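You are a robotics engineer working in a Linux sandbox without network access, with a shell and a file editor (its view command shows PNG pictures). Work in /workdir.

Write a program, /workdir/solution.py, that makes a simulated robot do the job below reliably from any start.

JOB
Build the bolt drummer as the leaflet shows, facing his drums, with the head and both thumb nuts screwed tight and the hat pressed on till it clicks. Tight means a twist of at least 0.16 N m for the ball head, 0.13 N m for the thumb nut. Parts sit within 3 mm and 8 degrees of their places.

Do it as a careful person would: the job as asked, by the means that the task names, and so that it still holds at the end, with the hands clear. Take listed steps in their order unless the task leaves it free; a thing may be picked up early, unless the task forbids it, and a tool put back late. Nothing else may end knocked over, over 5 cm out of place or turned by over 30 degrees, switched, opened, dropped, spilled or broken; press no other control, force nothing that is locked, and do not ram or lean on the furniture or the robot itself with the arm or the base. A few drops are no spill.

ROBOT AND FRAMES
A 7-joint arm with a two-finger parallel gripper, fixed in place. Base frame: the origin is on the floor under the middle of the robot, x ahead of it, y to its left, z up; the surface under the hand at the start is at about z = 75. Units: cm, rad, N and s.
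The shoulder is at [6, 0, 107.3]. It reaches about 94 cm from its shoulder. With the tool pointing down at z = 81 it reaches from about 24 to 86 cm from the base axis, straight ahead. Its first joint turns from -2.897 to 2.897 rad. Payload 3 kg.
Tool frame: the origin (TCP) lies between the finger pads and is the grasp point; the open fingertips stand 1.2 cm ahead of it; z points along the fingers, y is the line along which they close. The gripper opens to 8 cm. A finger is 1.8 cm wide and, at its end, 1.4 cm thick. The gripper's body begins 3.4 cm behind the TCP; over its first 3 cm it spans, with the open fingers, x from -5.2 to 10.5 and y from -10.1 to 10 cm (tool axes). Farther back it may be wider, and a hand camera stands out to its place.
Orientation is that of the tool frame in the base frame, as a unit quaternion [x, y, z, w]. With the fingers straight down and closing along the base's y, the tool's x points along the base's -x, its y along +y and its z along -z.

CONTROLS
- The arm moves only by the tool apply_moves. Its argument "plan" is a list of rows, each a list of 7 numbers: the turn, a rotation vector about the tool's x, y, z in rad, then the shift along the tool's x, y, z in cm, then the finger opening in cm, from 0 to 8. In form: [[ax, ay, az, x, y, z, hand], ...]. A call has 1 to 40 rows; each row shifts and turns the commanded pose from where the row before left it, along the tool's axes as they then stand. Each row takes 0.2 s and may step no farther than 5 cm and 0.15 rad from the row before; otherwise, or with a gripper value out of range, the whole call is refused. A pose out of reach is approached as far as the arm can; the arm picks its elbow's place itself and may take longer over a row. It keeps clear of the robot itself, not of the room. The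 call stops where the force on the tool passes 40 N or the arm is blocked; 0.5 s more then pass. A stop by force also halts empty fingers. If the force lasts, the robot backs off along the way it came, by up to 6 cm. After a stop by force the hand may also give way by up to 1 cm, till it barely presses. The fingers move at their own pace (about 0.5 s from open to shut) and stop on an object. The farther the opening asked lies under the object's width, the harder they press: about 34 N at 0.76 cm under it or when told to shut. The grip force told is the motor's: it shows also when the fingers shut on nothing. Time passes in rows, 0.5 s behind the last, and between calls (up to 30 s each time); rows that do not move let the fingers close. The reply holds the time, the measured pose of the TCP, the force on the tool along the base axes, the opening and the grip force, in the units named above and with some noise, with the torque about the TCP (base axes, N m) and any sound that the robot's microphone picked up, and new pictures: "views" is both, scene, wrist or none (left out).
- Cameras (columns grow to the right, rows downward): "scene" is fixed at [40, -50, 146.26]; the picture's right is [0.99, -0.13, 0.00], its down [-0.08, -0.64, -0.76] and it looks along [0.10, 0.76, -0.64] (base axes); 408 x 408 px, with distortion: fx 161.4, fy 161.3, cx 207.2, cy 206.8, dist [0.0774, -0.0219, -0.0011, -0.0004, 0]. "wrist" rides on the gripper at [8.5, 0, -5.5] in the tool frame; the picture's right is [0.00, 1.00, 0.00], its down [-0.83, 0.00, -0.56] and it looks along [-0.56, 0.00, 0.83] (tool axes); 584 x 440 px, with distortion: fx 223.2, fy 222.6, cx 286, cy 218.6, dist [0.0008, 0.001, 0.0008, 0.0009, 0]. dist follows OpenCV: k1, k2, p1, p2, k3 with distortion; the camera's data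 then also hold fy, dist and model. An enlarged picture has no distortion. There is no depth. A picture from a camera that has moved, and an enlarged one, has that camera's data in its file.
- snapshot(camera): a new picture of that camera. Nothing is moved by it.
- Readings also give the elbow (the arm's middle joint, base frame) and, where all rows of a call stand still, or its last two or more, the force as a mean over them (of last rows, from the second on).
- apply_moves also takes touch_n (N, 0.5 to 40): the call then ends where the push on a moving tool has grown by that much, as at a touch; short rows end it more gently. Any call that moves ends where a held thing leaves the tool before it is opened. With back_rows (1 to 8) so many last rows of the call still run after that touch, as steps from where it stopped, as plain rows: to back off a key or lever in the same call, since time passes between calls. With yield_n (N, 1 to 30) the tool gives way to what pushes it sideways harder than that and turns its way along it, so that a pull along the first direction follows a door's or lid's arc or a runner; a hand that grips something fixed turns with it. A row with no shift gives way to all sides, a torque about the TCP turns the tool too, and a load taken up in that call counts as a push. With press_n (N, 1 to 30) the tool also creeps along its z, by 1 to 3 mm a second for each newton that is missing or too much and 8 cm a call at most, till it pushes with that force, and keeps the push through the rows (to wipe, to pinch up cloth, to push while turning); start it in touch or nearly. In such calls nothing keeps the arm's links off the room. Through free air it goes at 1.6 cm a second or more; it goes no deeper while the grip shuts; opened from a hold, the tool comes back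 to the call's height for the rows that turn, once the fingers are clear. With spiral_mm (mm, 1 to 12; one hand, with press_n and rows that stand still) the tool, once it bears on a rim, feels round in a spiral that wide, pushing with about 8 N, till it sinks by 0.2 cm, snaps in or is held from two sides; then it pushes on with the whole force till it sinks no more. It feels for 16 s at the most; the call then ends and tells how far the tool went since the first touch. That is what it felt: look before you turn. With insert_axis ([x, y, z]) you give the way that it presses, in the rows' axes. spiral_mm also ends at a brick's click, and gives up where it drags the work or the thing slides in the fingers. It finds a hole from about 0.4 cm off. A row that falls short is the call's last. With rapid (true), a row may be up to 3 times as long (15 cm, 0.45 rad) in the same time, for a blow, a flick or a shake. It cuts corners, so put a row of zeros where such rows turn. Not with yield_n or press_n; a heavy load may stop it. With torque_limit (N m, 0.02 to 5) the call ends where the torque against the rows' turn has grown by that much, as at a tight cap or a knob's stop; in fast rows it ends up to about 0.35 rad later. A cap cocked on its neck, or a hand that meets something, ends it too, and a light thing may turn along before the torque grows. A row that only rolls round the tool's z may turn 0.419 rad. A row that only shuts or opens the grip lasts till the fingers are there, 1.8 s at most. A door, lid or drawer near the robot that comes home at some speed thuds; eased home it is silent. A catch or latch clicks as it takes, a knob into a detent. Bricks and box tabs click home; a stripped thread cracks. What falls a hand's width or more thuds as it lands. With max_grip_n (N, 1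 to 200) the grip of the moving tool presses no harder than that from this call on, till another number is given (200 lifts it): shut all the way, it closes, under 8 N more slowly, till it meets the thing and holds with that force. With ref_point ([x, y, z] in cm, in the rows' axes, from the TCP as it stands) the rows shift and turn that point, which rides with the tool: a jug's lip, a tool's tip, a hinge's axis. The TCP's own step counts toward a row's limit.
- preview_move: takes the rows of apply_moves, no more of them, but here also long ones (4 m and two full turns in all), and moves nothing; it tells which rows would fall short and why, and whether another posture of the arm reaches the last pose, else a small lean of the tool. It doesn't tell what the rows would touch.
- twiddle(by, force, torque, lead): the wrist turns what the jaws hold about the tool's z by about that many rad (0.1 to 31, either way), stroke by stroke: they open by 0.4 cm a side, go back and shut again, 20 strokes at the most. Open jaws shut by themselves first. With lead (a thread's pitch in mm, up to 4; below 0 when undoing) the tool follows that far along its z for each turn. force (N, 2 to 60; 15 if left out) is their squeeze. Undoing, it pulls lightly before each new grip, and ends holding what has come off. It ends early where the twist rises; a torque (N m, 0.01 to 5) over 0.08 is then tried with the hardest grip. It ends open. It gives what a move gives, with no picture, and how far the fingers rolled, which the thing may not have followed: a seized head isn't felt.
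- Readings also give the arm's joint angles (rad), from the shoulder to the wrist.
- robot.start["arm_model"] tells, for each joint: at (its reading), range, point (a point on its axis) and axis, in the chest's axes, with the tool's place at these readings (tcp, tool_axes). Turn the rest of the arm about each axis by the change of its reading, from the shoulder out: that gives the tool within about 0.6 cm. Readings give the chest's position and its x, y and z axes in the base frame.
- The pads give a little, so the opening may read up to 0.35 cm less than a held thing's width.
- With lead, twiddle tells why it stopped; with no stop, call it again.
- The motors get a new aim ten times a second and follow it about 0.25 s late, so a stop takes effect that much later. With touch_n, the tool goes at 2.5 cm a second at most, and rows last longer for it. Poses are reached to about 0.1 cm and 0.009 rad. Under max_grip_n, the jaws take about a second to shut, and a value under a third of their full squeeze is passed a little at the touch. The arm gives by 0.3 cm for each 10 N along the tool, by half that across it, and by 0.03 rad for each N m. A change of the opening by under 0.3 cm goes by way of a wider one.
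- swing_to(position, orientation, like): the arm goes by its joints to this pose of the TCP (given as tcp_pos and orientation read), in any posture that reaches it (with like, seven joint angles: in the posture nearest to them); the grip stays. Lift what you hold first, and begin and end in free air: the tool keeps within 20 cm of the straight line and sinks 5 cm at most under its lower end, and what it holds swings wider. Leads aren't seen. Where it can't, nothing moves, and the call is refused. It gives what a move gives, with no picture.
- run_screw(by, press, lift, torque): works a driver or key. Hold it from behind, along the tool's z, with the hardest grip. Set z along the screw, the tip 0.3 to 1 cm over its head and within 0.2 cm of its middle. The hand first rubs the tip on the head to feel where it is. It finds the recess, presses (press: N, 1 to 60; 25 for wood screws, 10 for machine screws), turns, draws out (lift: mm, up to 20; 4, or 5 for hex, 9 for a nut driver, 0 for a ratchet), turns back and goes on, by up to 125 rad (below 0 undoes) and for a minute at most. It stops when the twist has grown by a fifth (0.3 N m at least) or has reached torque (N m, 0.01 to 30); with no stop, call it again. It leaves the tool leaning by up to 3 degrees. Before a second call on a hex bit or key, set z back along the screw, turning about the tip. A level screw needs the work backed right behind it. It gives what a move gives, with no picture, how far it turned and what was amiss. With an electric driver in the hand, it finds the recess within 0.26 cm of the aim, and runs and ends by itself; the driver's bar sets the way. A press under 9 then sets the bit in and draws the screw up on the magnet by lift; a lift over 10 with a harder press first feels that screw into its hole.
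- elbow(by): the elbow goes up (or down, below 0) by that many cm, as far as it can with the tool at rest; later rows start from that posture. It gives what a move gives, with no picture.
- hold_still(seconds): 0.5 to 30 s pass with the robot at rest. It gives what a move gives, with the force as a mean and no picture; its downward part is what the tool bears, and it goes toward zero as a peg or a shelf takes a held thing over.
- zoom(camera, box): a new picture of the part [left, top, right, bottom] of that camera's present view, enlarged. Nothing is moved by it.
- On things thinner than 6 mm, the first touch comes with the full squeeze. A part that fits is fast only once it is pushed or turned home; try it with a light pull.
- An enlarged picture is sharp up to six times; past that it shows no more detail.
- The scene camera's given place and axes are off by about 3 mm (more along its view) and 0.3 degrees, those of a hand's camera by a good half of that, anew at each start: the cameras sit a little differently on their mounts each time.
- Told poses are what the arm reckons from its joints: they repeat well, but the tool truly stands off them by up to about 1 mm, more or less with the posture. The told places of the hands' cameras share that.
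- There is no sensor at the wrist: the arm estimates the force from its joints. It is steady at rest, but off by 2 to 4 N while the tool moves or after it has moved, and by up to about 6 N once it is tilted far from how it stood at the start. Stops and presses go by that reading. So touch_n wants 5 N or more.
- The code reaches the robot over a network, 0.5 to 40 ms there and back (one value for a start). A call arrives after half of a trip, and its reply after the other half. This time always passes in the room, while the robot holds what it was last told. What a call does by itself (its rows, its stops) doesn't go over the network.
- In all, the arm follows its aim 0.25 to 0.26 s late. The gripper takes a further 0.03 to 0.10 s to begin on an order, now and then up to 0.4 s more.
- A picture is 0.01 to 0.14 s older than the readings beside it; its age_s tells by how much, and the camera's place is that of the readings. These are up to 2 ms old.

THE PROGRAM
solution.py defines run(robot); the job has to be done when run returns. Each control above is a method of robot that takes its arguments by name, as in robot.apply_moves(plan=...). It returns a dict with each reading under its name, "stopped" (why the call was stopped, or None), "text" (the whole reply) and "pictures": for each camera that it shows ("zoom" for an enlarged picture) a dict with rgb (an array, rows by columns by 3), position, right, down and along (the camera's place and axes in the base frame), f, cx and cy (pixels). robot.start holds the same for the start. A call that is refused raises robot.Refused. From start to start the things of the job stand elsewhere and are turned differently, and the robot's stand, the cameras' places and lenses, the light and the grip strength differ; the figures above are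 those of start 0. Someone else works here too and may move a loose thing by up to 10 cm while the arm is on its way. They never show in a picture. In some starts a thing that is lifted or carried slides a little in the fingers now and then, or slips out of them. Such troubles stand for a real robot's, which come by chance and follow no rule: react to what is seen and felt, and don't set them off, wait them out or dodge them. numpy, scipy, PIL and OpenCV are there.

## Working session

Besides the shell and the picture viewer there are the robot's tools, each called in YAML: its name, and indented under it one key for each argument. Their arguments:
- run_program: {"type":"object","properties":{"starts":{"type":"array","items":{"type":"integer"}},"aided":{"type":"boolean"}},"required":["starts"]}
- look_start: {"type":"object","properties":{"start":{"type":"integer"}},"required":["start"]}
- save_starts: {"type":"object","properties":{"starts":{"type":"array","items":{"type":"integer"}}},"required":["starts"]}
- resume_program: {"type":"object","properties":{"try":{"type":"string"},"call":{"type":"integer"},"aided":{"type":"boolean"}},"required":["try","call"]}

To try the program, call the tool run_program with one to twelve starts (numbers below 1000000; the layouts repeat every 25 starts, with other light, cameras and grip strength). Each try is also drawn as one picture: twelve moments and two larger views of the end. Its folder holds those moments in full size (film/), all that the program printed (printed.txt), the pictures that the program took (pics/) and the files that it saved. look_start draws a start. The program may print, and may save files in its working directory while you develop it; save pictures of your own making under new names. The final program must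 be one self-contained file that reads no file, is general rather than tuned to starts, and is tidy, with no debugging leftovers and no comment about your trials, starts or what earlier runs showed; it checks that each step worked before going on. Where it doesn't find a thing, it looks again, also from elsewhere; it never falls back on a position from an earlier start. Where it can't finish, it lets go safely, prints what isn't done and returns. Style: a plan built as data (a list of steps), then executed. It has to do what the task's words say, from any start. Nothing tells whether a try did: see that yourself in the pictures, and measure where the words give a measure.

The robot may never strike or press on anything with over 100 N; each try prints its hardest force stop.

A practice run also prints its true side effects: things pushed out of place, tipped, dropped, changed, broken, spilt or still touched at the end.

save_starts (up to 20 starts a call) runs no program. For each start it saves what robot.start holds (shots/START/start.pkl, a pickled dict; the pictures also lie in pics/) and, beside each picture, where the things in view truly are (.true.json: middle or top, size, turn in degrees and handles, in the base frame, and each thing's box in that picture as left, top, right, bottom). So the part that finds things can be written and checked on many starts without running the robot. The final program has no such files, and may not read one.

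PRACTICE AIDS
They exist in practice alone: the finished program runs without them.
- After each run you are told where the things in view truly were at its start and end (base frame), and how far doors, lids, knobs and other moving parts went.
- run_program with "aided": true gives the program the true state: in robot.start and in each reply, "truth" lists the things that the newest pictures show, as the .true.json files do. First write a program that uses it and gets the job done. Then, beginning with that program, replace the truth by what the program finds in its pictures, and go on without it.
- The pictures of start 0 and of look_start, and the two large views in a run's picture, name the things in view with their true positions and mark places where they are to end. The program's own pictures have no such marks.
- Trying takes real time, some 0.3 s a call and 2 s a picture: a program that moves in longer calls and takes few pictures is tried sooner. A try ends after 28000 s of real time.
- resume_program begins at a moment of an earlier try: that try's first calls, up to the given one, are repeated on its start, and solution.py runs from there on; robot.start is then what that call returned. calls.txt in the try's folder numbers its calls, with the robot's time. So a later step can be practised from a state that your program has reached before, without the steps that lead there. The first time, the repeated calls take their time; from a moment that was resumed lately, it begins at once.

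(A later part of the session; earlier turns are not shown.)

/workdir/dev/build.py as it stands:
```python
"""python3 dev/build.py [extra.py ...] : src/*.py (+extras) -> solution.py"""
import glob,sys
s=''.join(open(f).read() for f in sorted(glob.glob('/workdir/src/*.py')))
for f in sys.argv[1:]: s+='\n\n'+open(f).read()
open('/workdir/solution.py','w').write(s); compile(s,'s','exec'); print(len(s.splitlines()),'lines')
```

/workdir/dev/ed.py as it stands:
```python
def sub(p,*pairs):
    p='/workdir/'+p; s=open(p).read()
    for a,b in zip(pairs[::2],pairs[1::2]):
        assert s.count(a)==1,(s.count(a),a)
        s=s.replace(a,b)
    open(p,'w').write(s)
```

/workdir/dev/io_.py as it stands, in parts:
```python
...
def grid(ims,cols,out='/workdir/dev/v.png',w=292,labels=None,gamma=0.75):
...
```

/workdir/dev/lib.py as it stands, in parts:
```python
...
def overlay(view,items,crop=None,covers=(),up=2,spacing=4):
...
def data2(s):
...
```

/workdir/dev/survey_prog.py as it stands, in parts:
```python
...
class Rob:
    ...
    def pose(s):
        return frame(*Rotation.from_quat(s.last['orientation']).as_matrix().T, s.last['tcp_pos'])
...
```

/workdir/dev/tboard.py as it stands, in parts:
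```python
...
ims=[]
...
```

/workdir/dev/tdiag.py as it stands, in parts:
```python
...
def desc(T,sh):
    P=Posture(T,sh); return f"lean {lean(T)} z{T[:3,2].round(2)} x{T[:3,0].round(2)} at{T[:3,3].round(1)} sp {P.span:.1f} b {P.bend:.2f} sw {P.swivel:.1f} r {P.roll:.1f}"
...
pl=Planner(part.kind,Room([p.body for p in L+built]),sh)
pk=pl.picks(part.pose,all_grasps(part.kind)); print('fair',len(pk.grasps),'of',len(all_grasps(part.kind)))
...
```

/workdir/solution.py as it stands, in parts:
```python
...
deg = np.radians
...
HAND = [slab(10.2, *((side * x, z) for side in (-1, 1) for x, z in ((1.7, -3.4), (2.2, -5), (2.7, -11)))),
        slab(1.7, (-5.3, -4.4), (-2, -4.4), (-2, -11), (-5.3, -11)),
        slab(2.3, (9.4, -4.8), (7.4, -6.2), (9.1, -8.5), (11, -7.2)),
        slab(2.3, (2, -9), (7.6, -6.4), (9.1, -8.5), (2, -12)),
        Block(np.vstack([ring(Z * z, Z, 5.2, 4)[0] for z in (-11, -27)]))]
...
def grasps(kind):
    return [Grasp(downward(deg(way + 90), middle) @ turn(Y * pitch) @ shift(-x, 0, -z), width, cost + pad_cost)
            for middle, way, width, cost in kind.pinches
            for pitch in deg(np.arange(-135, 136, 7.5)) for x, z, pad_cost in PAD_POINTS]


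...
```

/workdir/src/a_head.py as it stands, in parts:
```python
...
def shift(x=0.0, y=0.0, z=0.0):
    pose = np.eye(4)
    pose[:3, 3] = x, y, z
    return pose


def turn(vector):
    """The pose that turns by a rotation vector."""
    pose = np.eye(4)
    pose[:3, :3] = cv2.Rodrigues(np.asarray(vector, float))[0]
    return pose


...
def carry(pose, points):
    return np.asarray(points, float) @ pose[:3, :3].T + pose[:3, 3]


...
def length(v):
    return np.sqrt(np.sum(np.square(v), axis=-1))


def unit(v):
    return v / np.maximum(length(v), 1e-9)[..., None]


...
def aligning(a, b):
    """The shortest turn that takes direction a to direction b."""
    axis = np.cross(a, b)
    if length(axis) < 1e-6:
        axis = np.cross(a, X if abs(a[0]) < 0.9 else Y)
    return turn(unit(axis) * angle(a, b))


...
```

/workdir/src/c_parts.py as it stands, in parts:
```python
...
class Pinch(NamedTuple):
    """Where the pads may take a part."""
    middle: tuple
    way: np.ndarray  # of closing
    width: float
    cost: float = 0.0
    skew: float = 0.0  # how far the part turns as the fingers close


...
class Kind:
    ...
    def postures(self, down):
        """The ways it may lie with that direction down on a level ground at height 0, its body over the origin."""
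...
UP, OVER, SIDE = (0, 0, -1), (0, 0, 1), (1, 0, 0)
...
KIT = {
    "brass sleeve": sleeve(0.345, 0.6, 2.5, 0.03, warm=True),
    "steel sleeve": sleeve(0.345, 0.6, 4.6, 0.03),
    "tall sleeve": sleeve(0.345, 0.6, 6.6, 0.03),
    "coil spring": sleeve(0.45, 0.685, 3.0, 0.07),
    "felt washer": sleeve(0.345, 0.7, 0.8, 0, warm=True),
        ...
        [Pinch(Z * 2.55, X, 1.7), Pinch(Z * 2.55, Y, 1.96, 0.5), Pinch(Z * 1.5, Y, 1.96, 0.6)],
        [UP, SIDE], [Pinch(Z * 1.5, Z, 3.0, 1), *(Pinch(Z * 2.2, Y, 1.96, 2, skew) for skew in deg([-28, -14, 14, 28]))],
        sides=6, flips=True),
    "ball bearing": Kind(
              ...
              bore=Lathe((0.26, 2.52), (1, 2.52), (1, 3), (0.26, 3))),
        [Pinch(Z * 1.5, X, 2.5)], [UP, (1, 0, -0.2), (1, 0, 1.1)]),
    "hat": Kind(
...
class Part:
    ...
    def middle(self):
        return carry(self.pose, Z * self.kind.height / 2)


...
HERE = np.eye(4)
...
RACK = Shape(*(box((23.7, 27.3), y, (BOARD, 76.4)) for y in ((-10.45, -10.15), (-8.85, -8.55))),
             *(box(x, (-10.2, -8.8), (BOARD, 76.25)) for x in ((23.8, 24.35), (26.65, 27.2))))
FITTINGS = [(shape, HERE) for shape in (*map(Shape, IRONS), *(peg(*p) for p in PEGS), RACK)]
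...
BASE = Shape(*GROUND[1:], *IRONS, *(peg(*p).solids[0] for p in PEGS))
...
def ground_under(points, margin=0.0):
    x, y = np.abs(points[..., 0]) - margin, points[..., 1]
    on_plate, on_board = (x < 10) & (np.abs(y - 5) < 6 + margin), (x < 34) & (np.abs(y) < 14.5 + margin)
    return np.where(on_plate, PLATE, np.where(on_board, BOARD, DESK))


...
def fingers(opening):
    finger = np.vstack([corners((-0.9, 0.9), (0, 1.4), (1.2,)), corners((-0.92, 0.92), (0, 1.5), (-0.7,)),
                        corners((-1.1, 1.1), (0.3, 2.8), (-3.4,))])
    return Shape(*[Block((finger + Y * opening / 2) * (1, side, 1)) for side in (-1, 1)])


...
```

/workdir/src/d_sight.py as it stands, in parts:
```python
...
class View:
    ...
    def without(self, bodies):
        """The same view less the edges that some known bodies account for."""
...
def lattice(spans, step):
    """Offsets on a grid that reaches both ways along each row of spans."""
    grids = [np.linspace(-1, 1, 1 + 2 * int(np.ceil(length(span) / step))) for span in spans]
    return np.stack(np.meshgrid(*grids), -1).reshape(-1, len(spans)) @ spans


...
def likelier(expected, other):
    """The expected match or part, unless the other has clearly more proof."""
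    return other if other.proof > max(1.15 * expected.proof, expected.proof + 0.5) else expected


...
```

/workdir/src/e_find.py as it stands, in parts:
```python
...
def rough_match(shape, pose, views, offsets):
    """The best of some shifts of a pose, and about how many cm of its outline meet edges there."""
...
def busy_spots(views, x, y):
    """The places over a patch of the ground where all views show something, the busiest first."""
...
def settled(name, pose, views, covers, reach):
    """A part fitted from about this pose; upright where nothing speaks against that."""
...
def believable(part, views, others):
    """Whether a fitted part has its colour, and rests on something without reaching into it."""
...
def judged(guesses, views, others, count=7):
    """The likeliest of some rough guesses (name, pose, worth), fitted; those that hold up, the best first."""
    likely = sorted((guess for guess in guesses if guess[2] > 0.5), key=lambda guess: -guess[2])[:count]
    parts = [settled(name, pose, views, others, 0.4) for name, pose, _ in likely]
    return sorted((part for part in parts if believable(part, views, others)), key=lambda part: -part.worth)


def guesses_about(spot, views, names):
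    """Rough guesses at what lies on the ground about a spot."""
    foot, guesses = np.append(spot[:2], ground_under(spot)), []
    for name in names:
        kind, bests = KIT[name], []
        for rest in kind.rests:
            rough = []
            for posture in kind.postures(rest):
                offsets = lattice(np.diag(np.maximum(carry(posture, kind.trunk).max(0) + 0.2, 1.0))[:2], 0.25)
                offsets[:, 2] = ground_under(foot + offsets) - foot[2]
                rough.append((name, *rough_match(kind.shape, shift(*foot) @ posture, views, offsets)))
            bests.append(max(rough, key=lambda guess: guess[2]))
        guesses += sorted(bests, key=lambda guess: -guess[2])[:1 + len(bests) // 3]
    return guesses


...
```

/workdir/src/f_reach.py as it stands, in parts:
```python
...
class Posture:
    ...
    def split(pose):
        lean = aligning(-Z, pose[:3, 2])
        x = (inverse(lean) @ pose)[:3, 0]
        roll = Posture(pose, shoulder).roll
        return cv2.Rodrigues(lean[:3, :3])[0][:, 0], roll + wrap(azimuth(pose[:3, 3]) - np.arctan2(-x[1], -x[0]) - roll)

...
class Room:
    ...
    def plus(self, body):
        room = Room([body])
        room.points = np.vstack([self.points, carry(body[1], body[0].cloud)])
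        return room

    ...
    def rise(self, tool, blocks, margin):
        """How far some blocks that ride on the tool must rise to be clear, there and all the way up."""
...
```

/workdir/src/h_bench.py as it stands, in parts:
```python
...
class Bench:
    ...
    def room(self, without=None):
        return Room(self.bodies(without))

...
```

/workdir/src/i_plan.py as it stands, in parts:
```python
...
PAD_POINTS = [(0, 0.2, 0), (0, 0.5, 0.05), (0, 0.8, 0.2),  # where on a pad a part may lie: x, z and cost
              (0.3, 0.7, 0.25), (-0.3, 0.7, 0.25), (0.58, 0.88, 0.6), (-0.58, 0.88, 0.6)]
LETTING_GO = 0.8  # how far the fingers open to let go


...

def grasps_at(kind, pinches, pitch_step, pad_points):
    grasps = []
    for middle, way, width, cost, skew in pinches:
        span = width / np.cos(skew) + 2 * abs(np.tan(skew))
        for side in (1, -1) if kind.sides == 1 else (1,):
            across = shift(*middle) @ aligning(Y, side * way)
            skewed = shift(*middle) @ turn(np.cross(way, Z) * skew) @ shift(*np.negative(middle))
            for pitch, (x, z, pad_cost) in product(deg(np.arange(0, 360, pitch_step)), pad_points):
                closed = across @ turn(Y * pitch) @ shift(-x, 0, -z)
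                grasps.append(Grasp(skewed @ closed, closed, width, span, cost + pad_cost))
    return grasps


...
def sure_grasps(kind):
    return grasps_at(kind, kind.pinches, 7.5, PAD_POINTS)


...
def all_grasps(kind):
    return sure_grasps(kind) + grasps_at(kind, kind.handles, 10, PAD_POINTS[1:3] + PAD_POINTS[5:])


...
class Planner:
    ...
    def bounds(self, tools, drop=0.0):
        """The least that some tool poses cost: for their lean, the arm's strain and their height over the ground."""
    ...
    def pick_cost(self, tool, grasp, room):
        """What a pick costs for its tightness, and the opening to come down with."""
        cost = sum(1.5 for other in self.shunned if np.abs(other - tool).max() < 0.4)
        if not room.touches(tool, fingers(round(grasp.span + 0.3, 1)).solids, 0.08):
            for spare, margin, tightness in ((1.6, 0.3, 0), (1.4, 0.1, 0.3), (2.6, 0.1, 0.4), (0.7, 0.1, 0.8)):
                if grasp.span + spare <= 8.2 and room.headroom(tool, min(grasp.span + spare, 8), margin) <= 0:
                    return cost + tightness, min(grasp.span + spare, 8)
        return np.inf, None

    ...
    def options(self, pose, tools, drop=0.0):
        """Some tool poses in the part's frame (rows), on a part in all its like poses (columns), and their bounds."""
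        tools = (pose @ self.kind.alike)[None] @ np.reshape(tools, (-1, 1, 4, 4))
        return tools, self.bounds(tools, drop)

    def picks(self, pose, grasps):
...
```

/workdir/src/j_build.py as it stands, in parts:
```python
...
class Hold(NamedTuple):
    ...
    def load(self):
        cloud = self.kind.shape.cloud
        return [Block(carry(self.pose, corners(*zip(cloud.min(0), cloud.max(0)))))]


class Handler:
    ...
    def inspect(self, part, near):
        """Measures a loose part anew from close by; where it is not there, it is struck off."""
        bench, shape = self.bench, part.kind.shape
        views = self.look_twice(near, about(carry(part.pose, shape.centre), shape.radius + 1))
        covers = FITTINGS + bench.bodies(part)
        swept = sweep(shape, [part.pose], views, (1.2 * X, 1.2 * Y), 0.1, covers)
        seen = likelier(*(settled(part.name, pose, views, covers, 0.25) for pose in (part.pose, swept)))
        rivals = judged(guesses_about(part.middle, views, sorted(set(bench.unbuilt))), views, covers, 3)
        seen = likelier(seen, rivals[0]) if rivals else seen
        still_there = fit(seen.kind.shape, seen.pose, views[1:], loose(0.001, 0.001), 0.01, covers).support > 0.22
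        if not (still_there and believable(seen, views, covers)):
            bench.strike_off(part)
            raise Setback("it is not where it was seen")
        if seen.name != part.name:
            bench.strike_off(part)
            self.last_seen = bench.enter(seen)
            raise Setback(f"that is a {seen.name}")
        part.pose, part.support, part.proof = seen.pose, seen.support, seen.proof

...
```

```bash
cd /workdir; export OMP_NUM_THREADS=1 OPENBLAS_NUM_THREADS=1; cp -r src dev/old/src_v4; python3 - <<'E'
exec(open('dev/ed.py').read())
sub('src/c_parts.py',
'''    skew: float = 0.0  # how far the part turns as the fingers close''','''    skew: float = 0.0  # how far the part, lying on its side, turns as the fingers close''',
'''        [UP, SIDE], [Pinch(Z * 1.5, Z, 3.0, 1), *(Pinch(Z * 2.2, Y, 1.96, 2, skew) for skew in deg([-28, -14, 14, 28]))],
        sides=6, flips=True),''','''        [UP, SIDE], [Pinch(Z * 1.5, Z, 3.0, 1 + 4 * abs(skew), skew) for skew in deg([-22, -12, 0, 12, 22])]
        + [Pinch(Z * 2.2, Y, 1.96, 1 + 3 * abs(skew), skew) for skew in deg([-31, -26, -14, 14, 26, 31])],
        sides=6, flips=True),''')
sub('src/i_plan.py',
'''(0.58, 0.88, 0.6), (-0.58, 0.88, 0.6)]
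''','''(0.58, 0.88, 0.6), (-0.58, 0.88, 0.6)]
PAD_EDGE_POINTS = [(0, 0.6, 0), (0, 1.0, 0.6), (0.68, 1.0, 0.9), (-0.68, 1.0, 0.9)]
''',
'turn(np.cross(way, Z) * skew)','turn(X * skew)',
'def grasps_at(kind, pinches, pitch_step, pad_points):','def grasps_at(kind, pinches, pad_points):',
'np.arange(0, 360, pitch_step)','np.arange(0, 360, 7.5)',
'kind.pinches, 7.5, PAD_POINTS','kind.pinches, PAD_POINTS',
'kind.handles, 10, PAD_POINTS[1:3] + PAD_POINTS[5:]','kind.handles, PAD_EDGE_POINTS',
'''            for spare, margin, tightness in ((1.6, 0.3, 0), (1.4, 0.1, 0.3), (2.6, 0.1, 0.4), (0.7, 0.1, 0.8)):''',
'''            for spare, margin, tightness in CLEARANCES:''',
'''LETTING_GO =''','''CLEARANCES = [(1.6, 0.3, 0), (1.4, 0.1, 0.3), (2.6, 0.1, 0.4),  # spare opening, distance to be kept, and cost
              (0.7, 0.1, 0.8), (0.6, 0.01, 2.5)]
LETTING_GO =''')
E
python3 dev/tdiag.py 13 long_nut > /tmp/o13 & python3 dev/tdiag.py 18 long_nut; wait; cat /tmp/o13
```

```text
fair 7 of 3120
feasible 1
10.5 1.96 3.49 lean 38 z[-0.31  0.52 -0.79] x[-0.43  0.67  0.61] at[-28.9  16.5  77.1] sp 71.4 b 0.32 sw 0.1 r -3.3
spots [array([-18. ,  -5. ,  75.6]), array([16.5,  1. , 75.6]), array([ 16.5, -11. ,  75.6])]
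fair 1048 of 3120
feasible 0
0.6 1.96 lean 1 z[ 0.    0.01 -1.  ] x[ 0.09 -1.   -0.01] at[-8.1 18.5 76.4] sp 64.3 b 0.77 sw 0.0 r 0.1 touch False [ 6.1 -0.   5.4 -5.5 -4.1 -5.8  0. ]
0.6 1.96 lean 1 z[ 0.    0.01 -1.  ] x[ 0.09 -1.   -0.01] at[-7.9 16.4 76.3] sp 62.2 b 0.71 sw 0.0 r 0.1 touch False [  3.5  -0.    1.8  -5.4   2.7  -1.3 -10.4]
0.7 1.96 lean 1 z[ 0.    0.01 -1.  ] x[ 0.09 -1.   -0.01] at[-8.  17.5 76.3] sp 63.3 b 0.74 sw 0.0 r 0.1 touch False [  4.3  -0.    3.6  -5.5   1.3  -5.7 -11.4]
0.7 1.96 lean 1 z[ 0.    0.01 -1.  ] x[ 0.09 -1.   -0.01] at[-8.  17.5 76.3] sp 63.3 b 0.74 sw 0.0 r 0.1 touch False [  4.3  -0.    3.6  -5.5   1.3  -5.7 -11.4]
0.7 1.96 lean 1 z[ 0.    0.01 -1.  ] x[ 0.09 -1.   -0.01] at[-7.9 16.4 76.6] sp 62.2 b 0.71 sw 0.0 r 0.1 touch False [  3.2  -0.3   1.4  -5.7   2.4  -1.5 -10.7]
0.7 1.96 lean 1 z[ 0.    0.01 -1.  ] x[ 0.09 -1.   -0.01] at[-8.1 18.5 76.7] sp 64.2 b 0.77 sw 0.0 r 0.1 touch False [  5.8  -0.3   5.1  -5.8  -4.4  -6.1 -11.7]
0.7 1.96 lean 7 z[ 0.02 -0.12 -0.99] x[ 0.09 -0.99  0.12] at[-7.9 16.5 76.6] sp 64.9 b 0.94 sw 0.0 r 0.0 touch False [  3.2  -0.2   2.6  -5.   -0.1  -7.  -11.6]
0.7 1.96 lean 7 z[ 0.02 -0.12 -0.99] x[ 0.09 -0.99  0.12] at[-8.1 18.6 76.6] sp 66.9 b 1.01 sw 0.0 r 0.0 touch False [ 6.1 -0.2  6.3 -5.1 -5.6 -8.   2.9]
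0.8 1.96 lean 1 z[ 0.    0.01 -1.  ] x[ 0.09 -1.   -0.01] at[-7.9 16.1 76.5] sp 61.9 b 0.70 sw 0.0 r 0.1 touch False [  2.8  -0.2   1.   -5.6   2.6  -1.  -10.6]
0.8 1.96 lean 1 z[ 0.    0.01 -1.  ] x[ 0.09 -1.   -0.01] at[-8.1 18.8 76.6] sp 64.6 b 0.78 sw 0.0 r 0.1 touch False [ 6.4 -0.2  5.7 -5.7 -4.3 -6.   0.3]
spots [array([-19.5,  -3.5,  75.6]), array([ 1.5, -8. , 75.6]), array([15. , -8. , 75.6])]
```

```bash
cd /workdir; export OMP_NUM_THREADS=1 OPENBLAS_NUM_THREADS=1; cat > /tmp/t1.py <<'E'
src=open('/workdir/dev/tdiag.py').read().split('pk=pl.picks')[0]
exec(src)
k=part.kind
P=[Pinch((x,0,1.5),Z,3.0,1,sk) for x in (0,0.5) for sk in deg([-30,-22,-12,12,22,30])]+[Pinch(Z*2.6,Y,1.96,2,sk) for sk in deg([-31,-26,-14,0,14,26,31])]
G=grasps_at(k,P,PAD_EDGE_POINTS)
t=time.time(); pk=pl.picks(part.pose,G); print('fair',len(pk.grasps),len(G))
O=[];room=pl.room.plus(part.body)
for i in np.argsort(pk.bounds):
    g=pk.grasps[i]; tools,b=pl.options(part.pose,[g.pose])
    for j in np.flatnonzero(np.isfinite(b[0])):
        T=tools[0,j]
        r=np.round([room.rise(T,[b],.1 if k<2 else .3) for k,b in enumerate([*fingers(round(g.span+.7,1)).solids,*HAND])],2)
        O.append((r.max(),round(pk.bounds[i],1),g.cost,g.width,round(g.span,1),desc(T,sh),'y',T[:3,1].round(2),r))
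for w in (1.96,3):
  for o in sorted([o for o in O if o[3]==w],key=lambda o:o[0])[:10]: print(*o)
E
python3 /tmp/t1.py 13 long_nut
```

```text
fair 1379 3648
1.7 2.9 2.9 1.96 2.0 lean 7 z[ 0.02 -0.12 -0.99] x[ 0.09 -0.99  0.12] at[-7.9 15.8 76.9] sp 64.1 b 0.92 sw 0.0 r 0.0 y [-1.   -0.09 -0.  ] [  1.7   -0.11   1.13  -5.33   0.9   -7.26 -11.9 ]
1.7 3.0 2.9 1.96 2.0 lean 7 z[ 0.02 -0.12 -0.99] x[-0.09  0.99 -0.12] at[-7.9 15.8 76.9] sp 64.1 b 0.92 sw 0.0 r -3.1 y [1.   0.09 0.  ] [ -0.11   1.7    1.13  -5.    -5.23  -7.03 -11.9 ]
1.72 2.9 2.9 1.96 2.0 lean 1 z[ 0.    0.01 -1.  ] x[-0.09  1.    0.01] at[-7.9 15.7 76.8] sp 61.4 b 0.70 sw 0.0 r -3.1 y [1.   0.09 0.  ] [  0.1    1.72  -4.26  -4.26  -6.41  -7.99 -10.87]
1.73 3.0 2.9 1.96 2.0 lean 8 z[-0.01  0.14 -0.99] x[-0.09  0.99  0.14] at[-7.8 15.6 76.7] sp 59.0 b 0.48 sw 0.0 r -3.1 y [1.   0.09 0.  ] [ 0.3   1.73 -3.91 -3.42 -7.49 -8.82 -9.98]
1.73 3.8 2.9 1.96 2.0 lean 16 z[-0.02  0.27 -0.96] x[-0.09  0.96  0.27] at[-7.8 15.4 76.6] sp 56.9 b 0.27 sw 0.1 r -3.0 y [1.   0.09 0.  ] [-0.1   1.73 -3.48 -2.51 -8.45 -9.51 -8.9 ]
2.05 2.9 2.9 1.96 2.5 lean 1 z[ 0.    0.01 -1.  ] x[-0.15 -0.99 -0.01] at[-8.  15.7 76.8] sp 61.4 b 0.70 sw 0.0 r 0.3 y [-0.99  0.15 -0.  ] [  0.49  -0.51  -4.29  -5.94   2.05  -0.73 -10.86]
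2.06 2.9 2.9 1.96 2.0 lean 1 z[ 0.    0.01 -1.  ] x[ 0.09 -1.   -0.01] at[-7.9 15.7 76.8] sp 61.4 b 0.70 sw 0.0 r 0.1 y [-1.   -0.09 -0.  ] [  1.72   0.1   -4.26  -5.93   2.06  -0.74 -10.87]
2.15 4.3 2.9 1.96 2.0 lean 31 z[-0.04  0.51 -0.86] x[-0.08  0.86  0.51] at[-7.9 16.4 77. ] sp 67.6 b 0.39 sw 0.0 r -3.1 y [1.   0.09 0.  ] [ -0.43   2.15   1.8    1.27 -10.64  -9.89  -6.95]
2.27 2.9 2.9 1.96 3.2 lean 8 z[ 0.05  0.13 -0.99] x[-0.35 -0.93 -0.14] at[-7.7 16.9 76.9] sp 60.5 b 0.55 sw 0.1 r 0.6 y [-0.94  0.35  0.  ] [  1.21   0.08  -0.45   2.27  -3.43  -5.27 -10.17]
2.37 3.4 2.9 1.96 2.0 lean 16 z[-0.02  0.27 -0.96] x[-0.09  0.96  0.27] at[-8.  16.7 77. ] sp 58.1 b 0.30 sw 0.1 r -3.0 y [1.   0.09 0.  ] [-0.47  2.37 -3.85 -2.88 -8.82 -9.87 -9.27]
-0.34 2.3 1.9 3.0 4.6 lean 23 z[ 0.32  0.23 -0.92] x[-0.75 -0.53 -0.39] at[-7.8 17.6 77.5] sp 61.2 b 0.61 sw 0.7 r 1.7 y [-0.58  0.82  0.01] [-0.34 -0.99 -1.79 -7.05 -2.35 -4.53 -9.72]
-0.33 2.3 1.9 3.0 3.5 lean 23 z[ 0.38 -0.03 -0.92] x[ 0.92 -0.11  0.38] at[-7.8 17.4 77.5] sp 65.8 b 1.02 sw 0.4 r -1.0 y [-0.12 -0.99 -0.01] [ -0.99  -0.33  -3.87  -4.23  -9.64 -10.43 -10.32]
-0.32 2.7 1.9 3.0 3.5 lean 30 z[ 0.5  -0.05 -0.87] x[ 0.86 -0.11  0.5 ] at[-7.9 17.4 77.5] sp 67.0 b 1.14 sw 0.5 r -0.9 y [-0.12 -0.99 -0.01] [ -0.98  -0.32  -3.62  -3.38 -10.49 -10.86  -9.15]
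-0.19 1.9 1.9 3.0 3.5 lean 8 z[ 0.13 -0.   -0.99] x[-0.98  0.12 -0.13] at[-8.8 17.5 77.2] sp 64.1 b 0.83 sw 0.2 r 2.0 y [0.12 0.99 0.01] [ -0.19  -0.86  -3.67  -6.55  -5.43  -7.25 -11.72]
-0.19 1.9 1.9 3.0 3.5 lean 8 z[ 0.13 -0.   -0.99] x[ 0.98 -0.12  0.13] at[-8.8 17.5 77.2] sp 64.1 b 0.83 sw 0.2 r -1.2 y [-0.12 -0.99 -0.01] [ -0.86  -0.19  -3.67  -5.58  -7.32  -8.66 -11.72]
-0.18 1.8 1.6 3.0 4.0 lean 15 z[ 0.23  0.13 -0.96] x[-0.86 -0.44 -0.27] at[-8.3 17.3 77.3] sp 62.0 b 0.67 sw 0.4 r 1.6 y [-0.46  0.89  0.01] [ -0.18  -0.83  -0.39  -6.76  -3.51  -5.53 -10.62]
-0.17 1.8 1.6 3.0 3.5 lean 15 z[ 0.26 -0.02 -0.97] x[ 0.96 -0.12  0.26] at[-8.3 17.5 77.3] sp 64.9 b 0.92 sw 0.3 r -1.0 y [-0.12 -0.99 -0.01] [ -0.84  -0.17  -3.72  -4.85  -8.46  -9.54 -11.03]
-0.08 2.0 1.6 3.0 4.6 lean 23 z[ 0.32  0.23 -0.92] x[-0.75 -0.53 -0.39] at[-8.3 17.2 77.3] sp 61.0 b 0.61 sw 0.7 r 1.7 y [-0.58  0.82  0.01] [-0.08 -0.72 -0.34 -6.78 -2.09 -4.26 -9.45]
-0.07 2.0 1.6 3.0 3.5 lean 23 z[ 0.38 -0.03 -0.92] x[ 0.92 -0.11  0.38] at[-8.4 17.5 77.3] sp 66.0 b 1.03 sw 0.4 r -1.0 y [-0.12 -0.99 -0.01] [ -0.73  -0.07  -3.73  -3.97  -9.38 -10.17 -10.06]
0.0 2.1 1.9 3.0 4.6 lean 16 z[ 0.21  0.16 -0.96] x[-0.79 -0.56 -0.27] at[-8.8 16.9 77.1] sp 61.2 b 0.61 sw 0.4 r 1.5 y [-0.58  0.82  0.01] [  0.    -0.64  -1.86  -6.58  -3.32  -5.34 -10.43]
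```

```bash
cd /workdir; export OMP_NUM_THREADS=1 OPENBLAS_NUM_THREADS=1; python3 - <<'E'
exec(open('dev/ed.py').read())
sub('src/c_parts.py',
'''[Pinch(Z * 1.5, Z, 3.0, 1 + 4 * abs(skew), skew) for skew in deg([-22, -12, 0, 12, 22])]''',
'''[Pinch((0.4, 0, 1.5), Z, 3.0, 1 + 3 * abs(skew), skew) for skew in deg([-24, -12, 0, 12, 24])]''')
E
python3 dev/tplan.py 13 18 5 long_nut -v > /tmp/o13 & cat > /tmp/t2.py <<'E'
exec(open('/workdir/dev/lib.py').read())
d=data2(2); c=np.array([-9.67,16.65,76.05])
a,b,vs=[t for t in d['tiles'] if t[0][0]<c[0]<t[0][1] and t[1][0]<c[1]<t[1][1]][0]
vs2=[v.without([(BASE, HERE), (RACK, HERE)]) for v in vs]
print([s for s in busy_spots(vs2,a,b) if length(s-c)<4])
k=KIT['ball head']; ims=[]
for spot in [s for s in busy_spots(vs2,a,b) if length(s-c)<3]:
  foot=np.append(spot[:2],ground_under(spot))
  for rest in k.rests:
    rough=[]
    for posture in k.postures(rest):
        offsets = lattice(np.diag(np.maximum(carry(posture, k.trunk).max(0) + 0.2, 1.0))[:2], 0.25)
        offsets[:, 2] = ground_under(foot + offsets) - foot[2]
        rough.append(rough_match(k.shape, shift(*foot) @ posture, vs2, offsets))
    po,w=max(rough,key=lambda r:r[1]); p=settled('ball head',po,vs2,FITTINGS,.4)
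    print(rest,round(w,1),p.middle.round(2),p.pose[:3,2].round(2),round(p.support,2),round(p.proof,1),believable(p,vs2,FITTINGS))
    ims+=[overlay(v,[p.body],1.4,up=3) for v in vs]
grid(ims[:6],6,w=230)
E
python3 /tmp/t2.py; wait; cat /tmp/o13
```

```text
[array([-9.75, 16.1 , 75.6 ])]
(0, 0, -1) 5.6 [-9.72 16.37 76.25] [-0.01  0.06  1.  ] 0.23 1.1 True
(1, 0, -0.2) 5.2 [-9.7  16.48 76.28] [0.03 0.98 0.2 ] 0.29 3.1 True
(1, 0, 1.1) 5.1 [-9.71 16.31 76.4 ] [ 0.11  0.7  -0.7 ] 0.23 0.7 True
13 long nut       DETOUR cost 11.9 g 1.90 w 3.00 | lean 15 sp 63.8 b 0.82 sw 0.4 r -1.2 | lean 15 sp 49.6 b 0.70 sw 0.3 r -0.6 h 0.0 t 20
18 long nut       DETOUR cost 16.8 g 3.52 w 1.96 | lean 38 sp 71.4 b 0.32 sw 0.1 r -3.3 | lean 38 sp 56.0 b 0.74 sw 1.1 r -0.9 h 0.0 t 2
5 long nut       DETOUR cost 6.9 g 0.70 w 1.96 | lean 2 sp 57.2 b 0.60 sw 0.1 r -0.2 | lean 0 sp 58.0 b 0.63 sw 0.0 r -2.1 h 0.0 t 3
```

View /workdir/dev/v.png

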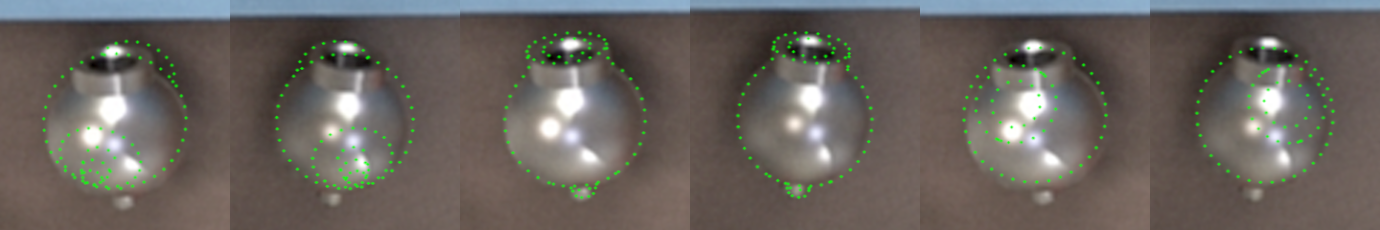

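```bash
cd /workdir; export OMP_NUM_THREADS=1 OPENBLAS_NUM_THREADS=1; python3 - <<'E'
exec(open('dev/ed.py').read())
sub('src/e_find.py',
'''def guesses_about(spot, views, names):
    """Rough guesses at what lies on the ground about a spot."""''','''def guesses_about(spot, views, names, share=1 / 3):
    """Rough guesses at what lies on the ground about a spot: the best share of each kind's ways to rest."""''',
'[:1 + len(bests) // 3]','[:1 + int(len(bests) * share)]')
sub('src/j_build.py',
'''        rivals = judged(guesses_about(part.middle, views, sorted(set(bench.unbuilt))), views, covers, 3)
        seen = likelier(seen, rivals[0]) if rivals else seen
''','''        for names, share in (([part.name], 1), (sorted(set(bench.unbuilt) - {part.name}), 1 / 3)):
            rivals = judged(guesses_about(part.middle, views, names, share), views, covers, 3)
            seen = likelier(seen, rivals[0]) if rivals else seen
''')
exec(open('dev/lib.py').read())
P=pickle.load(open('dev/parts2.pkl','rb'))
po=aligning(Z,np.array([0.03,.98,.2])); po=shift(*(np.array([-9.7,16.48,76.28])-carry(po,Z*KIT['ball head'].height/2)))@po
pickle.dump([(n,po if n=='ball head' else p) for n,p in P],open('dev/parts2.pkl','wb'))
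E
python3 dev/tplan.py 2 ball_head -v; python3 dev/tdiag.py 2 ball_head | head -8
```

```text
2 ball head      NONE [-9.7 16.5 76.3] [0.03 0.98 0.2 ] 2.7
fair 22 of 336
feasible 0
1.7 2.5 lean 27 z[-0.02  0.45 -0.89] x[-0.04 -0.89 -0.45] at[-9.7 16.  76.8] sp 70.7 b 0.51 sw 0.2 r 0.3 touch False [-0.1 -0.3  3.1 -6.3  5.5  4.6 -7.4]
1.7 2.5 lean 27 z[-0.02  0.45 -0.89] x[0.04 0.89 0.45] at[-9.7 16.  76.8] sp 70.7 b 0.51 sw 0.2 r -2.8 touch False [-0.3 -0.1  3.1  1.4 -9.9 -9.8 -7.4]
1.9 2.5 lean 27 z[-0.02  0.45 -0.89] x[-0.04 -0.89 -0.45] at[-9.7 15.7 76.8] sp 70.4 b 0.49 sw 0.2 r 0.4 touch False [-0.2 -0.3  3.6 -6.3  4.9  4.3 -7.4]
1.9 2.5 lean 27 z[-0.02  0.45 -0.89] x[0.04 0.89 0.45] at[-9.7 15.7 76.8] sp 70.4 b 0.49 sw 0.2 r -2.8 touch False [ -0.3  -0.2   3.6   2.1 -10.   -9.8  -7.4]
2.0 2.5 lean 27 z[-0.02  0.45 -0.89] x[-0.04 -0.89 -0.45] at[-9.7 16.3 77. ] sp 70.9 b 0.53 sw 0.1 r 0.3 touch False [-0.4 -0.5  2.5 -6.5  5.7  4.5 -7.6]
2.0 2.5 lean 27 z[-0.02  0.45 -0.89] x[0.04 0.89 0.45] at[-9.7 16.3 77. ] sp 70.9 b 0.53 sw 0.1 r -2.8 touch False [ -0.5  -0.4   2.5   0.8 -10.1 -10.   -7.6]
```

```bash
cd /workdir; export OMP_NUM_THREADS=1 OPENBLAS_NUM_THREADS=1; python3 - <<'E'
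exec(open('dev/ed.py').read())
sub('src/c_parts.py',
'''        [Pinch(Z * 1.5, X, 2.5)], [UP, (1, 0, -0.2), (1, 0, 1.1)]),''',
'''        [Pinch(Z * 1.5, X, 2.5)], [UP, (1, 0, -0.2), (1, 0, 1.1)],
        [Pinch(Z * 1.5, unit(X + Z * slope), 2.5, 0.5) for slope in (-0.5, -0.35, -0.2, 0.2, 0.35, 0.5)]),''')
E
python3 dev/tplan.py 2 ball_head -v; python3 dev/tdiag.py 2 ball_head | head -8
```

```text
2 ball head      DETOUR cost 9.0 g 1.10 w 2.50 | lean 23 sp 71.4 b 0.65 sw 0.0 r -3.1 | lean 23 sp 53.9 b 0.63 sw 0.7 r 1.0 h 0.0 t 3
fair 120 of 1488
feasible 5
5.7 2.5 2.5 lean 30 z[ 0.13  0.49 -0.86] x[-0.35  0.83  0.42] at[-10.1  16.7  77.5] sp 71.3 b 0.58 sw 0.4 r -2.9
5.7 2.5 2.5 lean 23 z[-0.06  0.39 -0.92] x[-0.16  0.91  0.39] at[-9.6 16.2 77.2] sp 71.4 b 0.65 sw 0.0 r -3.1
5.9 2.5 2.5 lean 30 z[-0.08  0.5  -0.86] x[-0.15  0.85  0.51] at[-9.7 16.7 77.5] sp 70.4 b 0.41 sw 0.1 r -3.1
6.5 2.5 2.5 lean 29 z[ 0.09  0.47 -0.88] x[-0.46  0.8   0.39] at[-10.1  16.7  77.4] sp 71.3 b 0.59 sw 0.3 r -3.1
7.4 2.5 2.5 lean 23 z[-0.06  0.39 -0.92] x[-0.16  0.91  0.39] at[-9.7 16.4 76.9] sp 71.6 b 0.67 sw 0.0 r -3.1
spots [array([-15. , -11. ,  75.6]), array([ 0. , -8. , 75.6]), array([16.5,  2.5, 75.6])]
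```

```bash
cd /workdir; sed -i "s/t.get('turn',0)/t['yaw']/" dev/x_log.py; python3 dev/build.py dev/x_log.py dev/x_trace.py dev/x_free.py
```

```text
2163 lines
```

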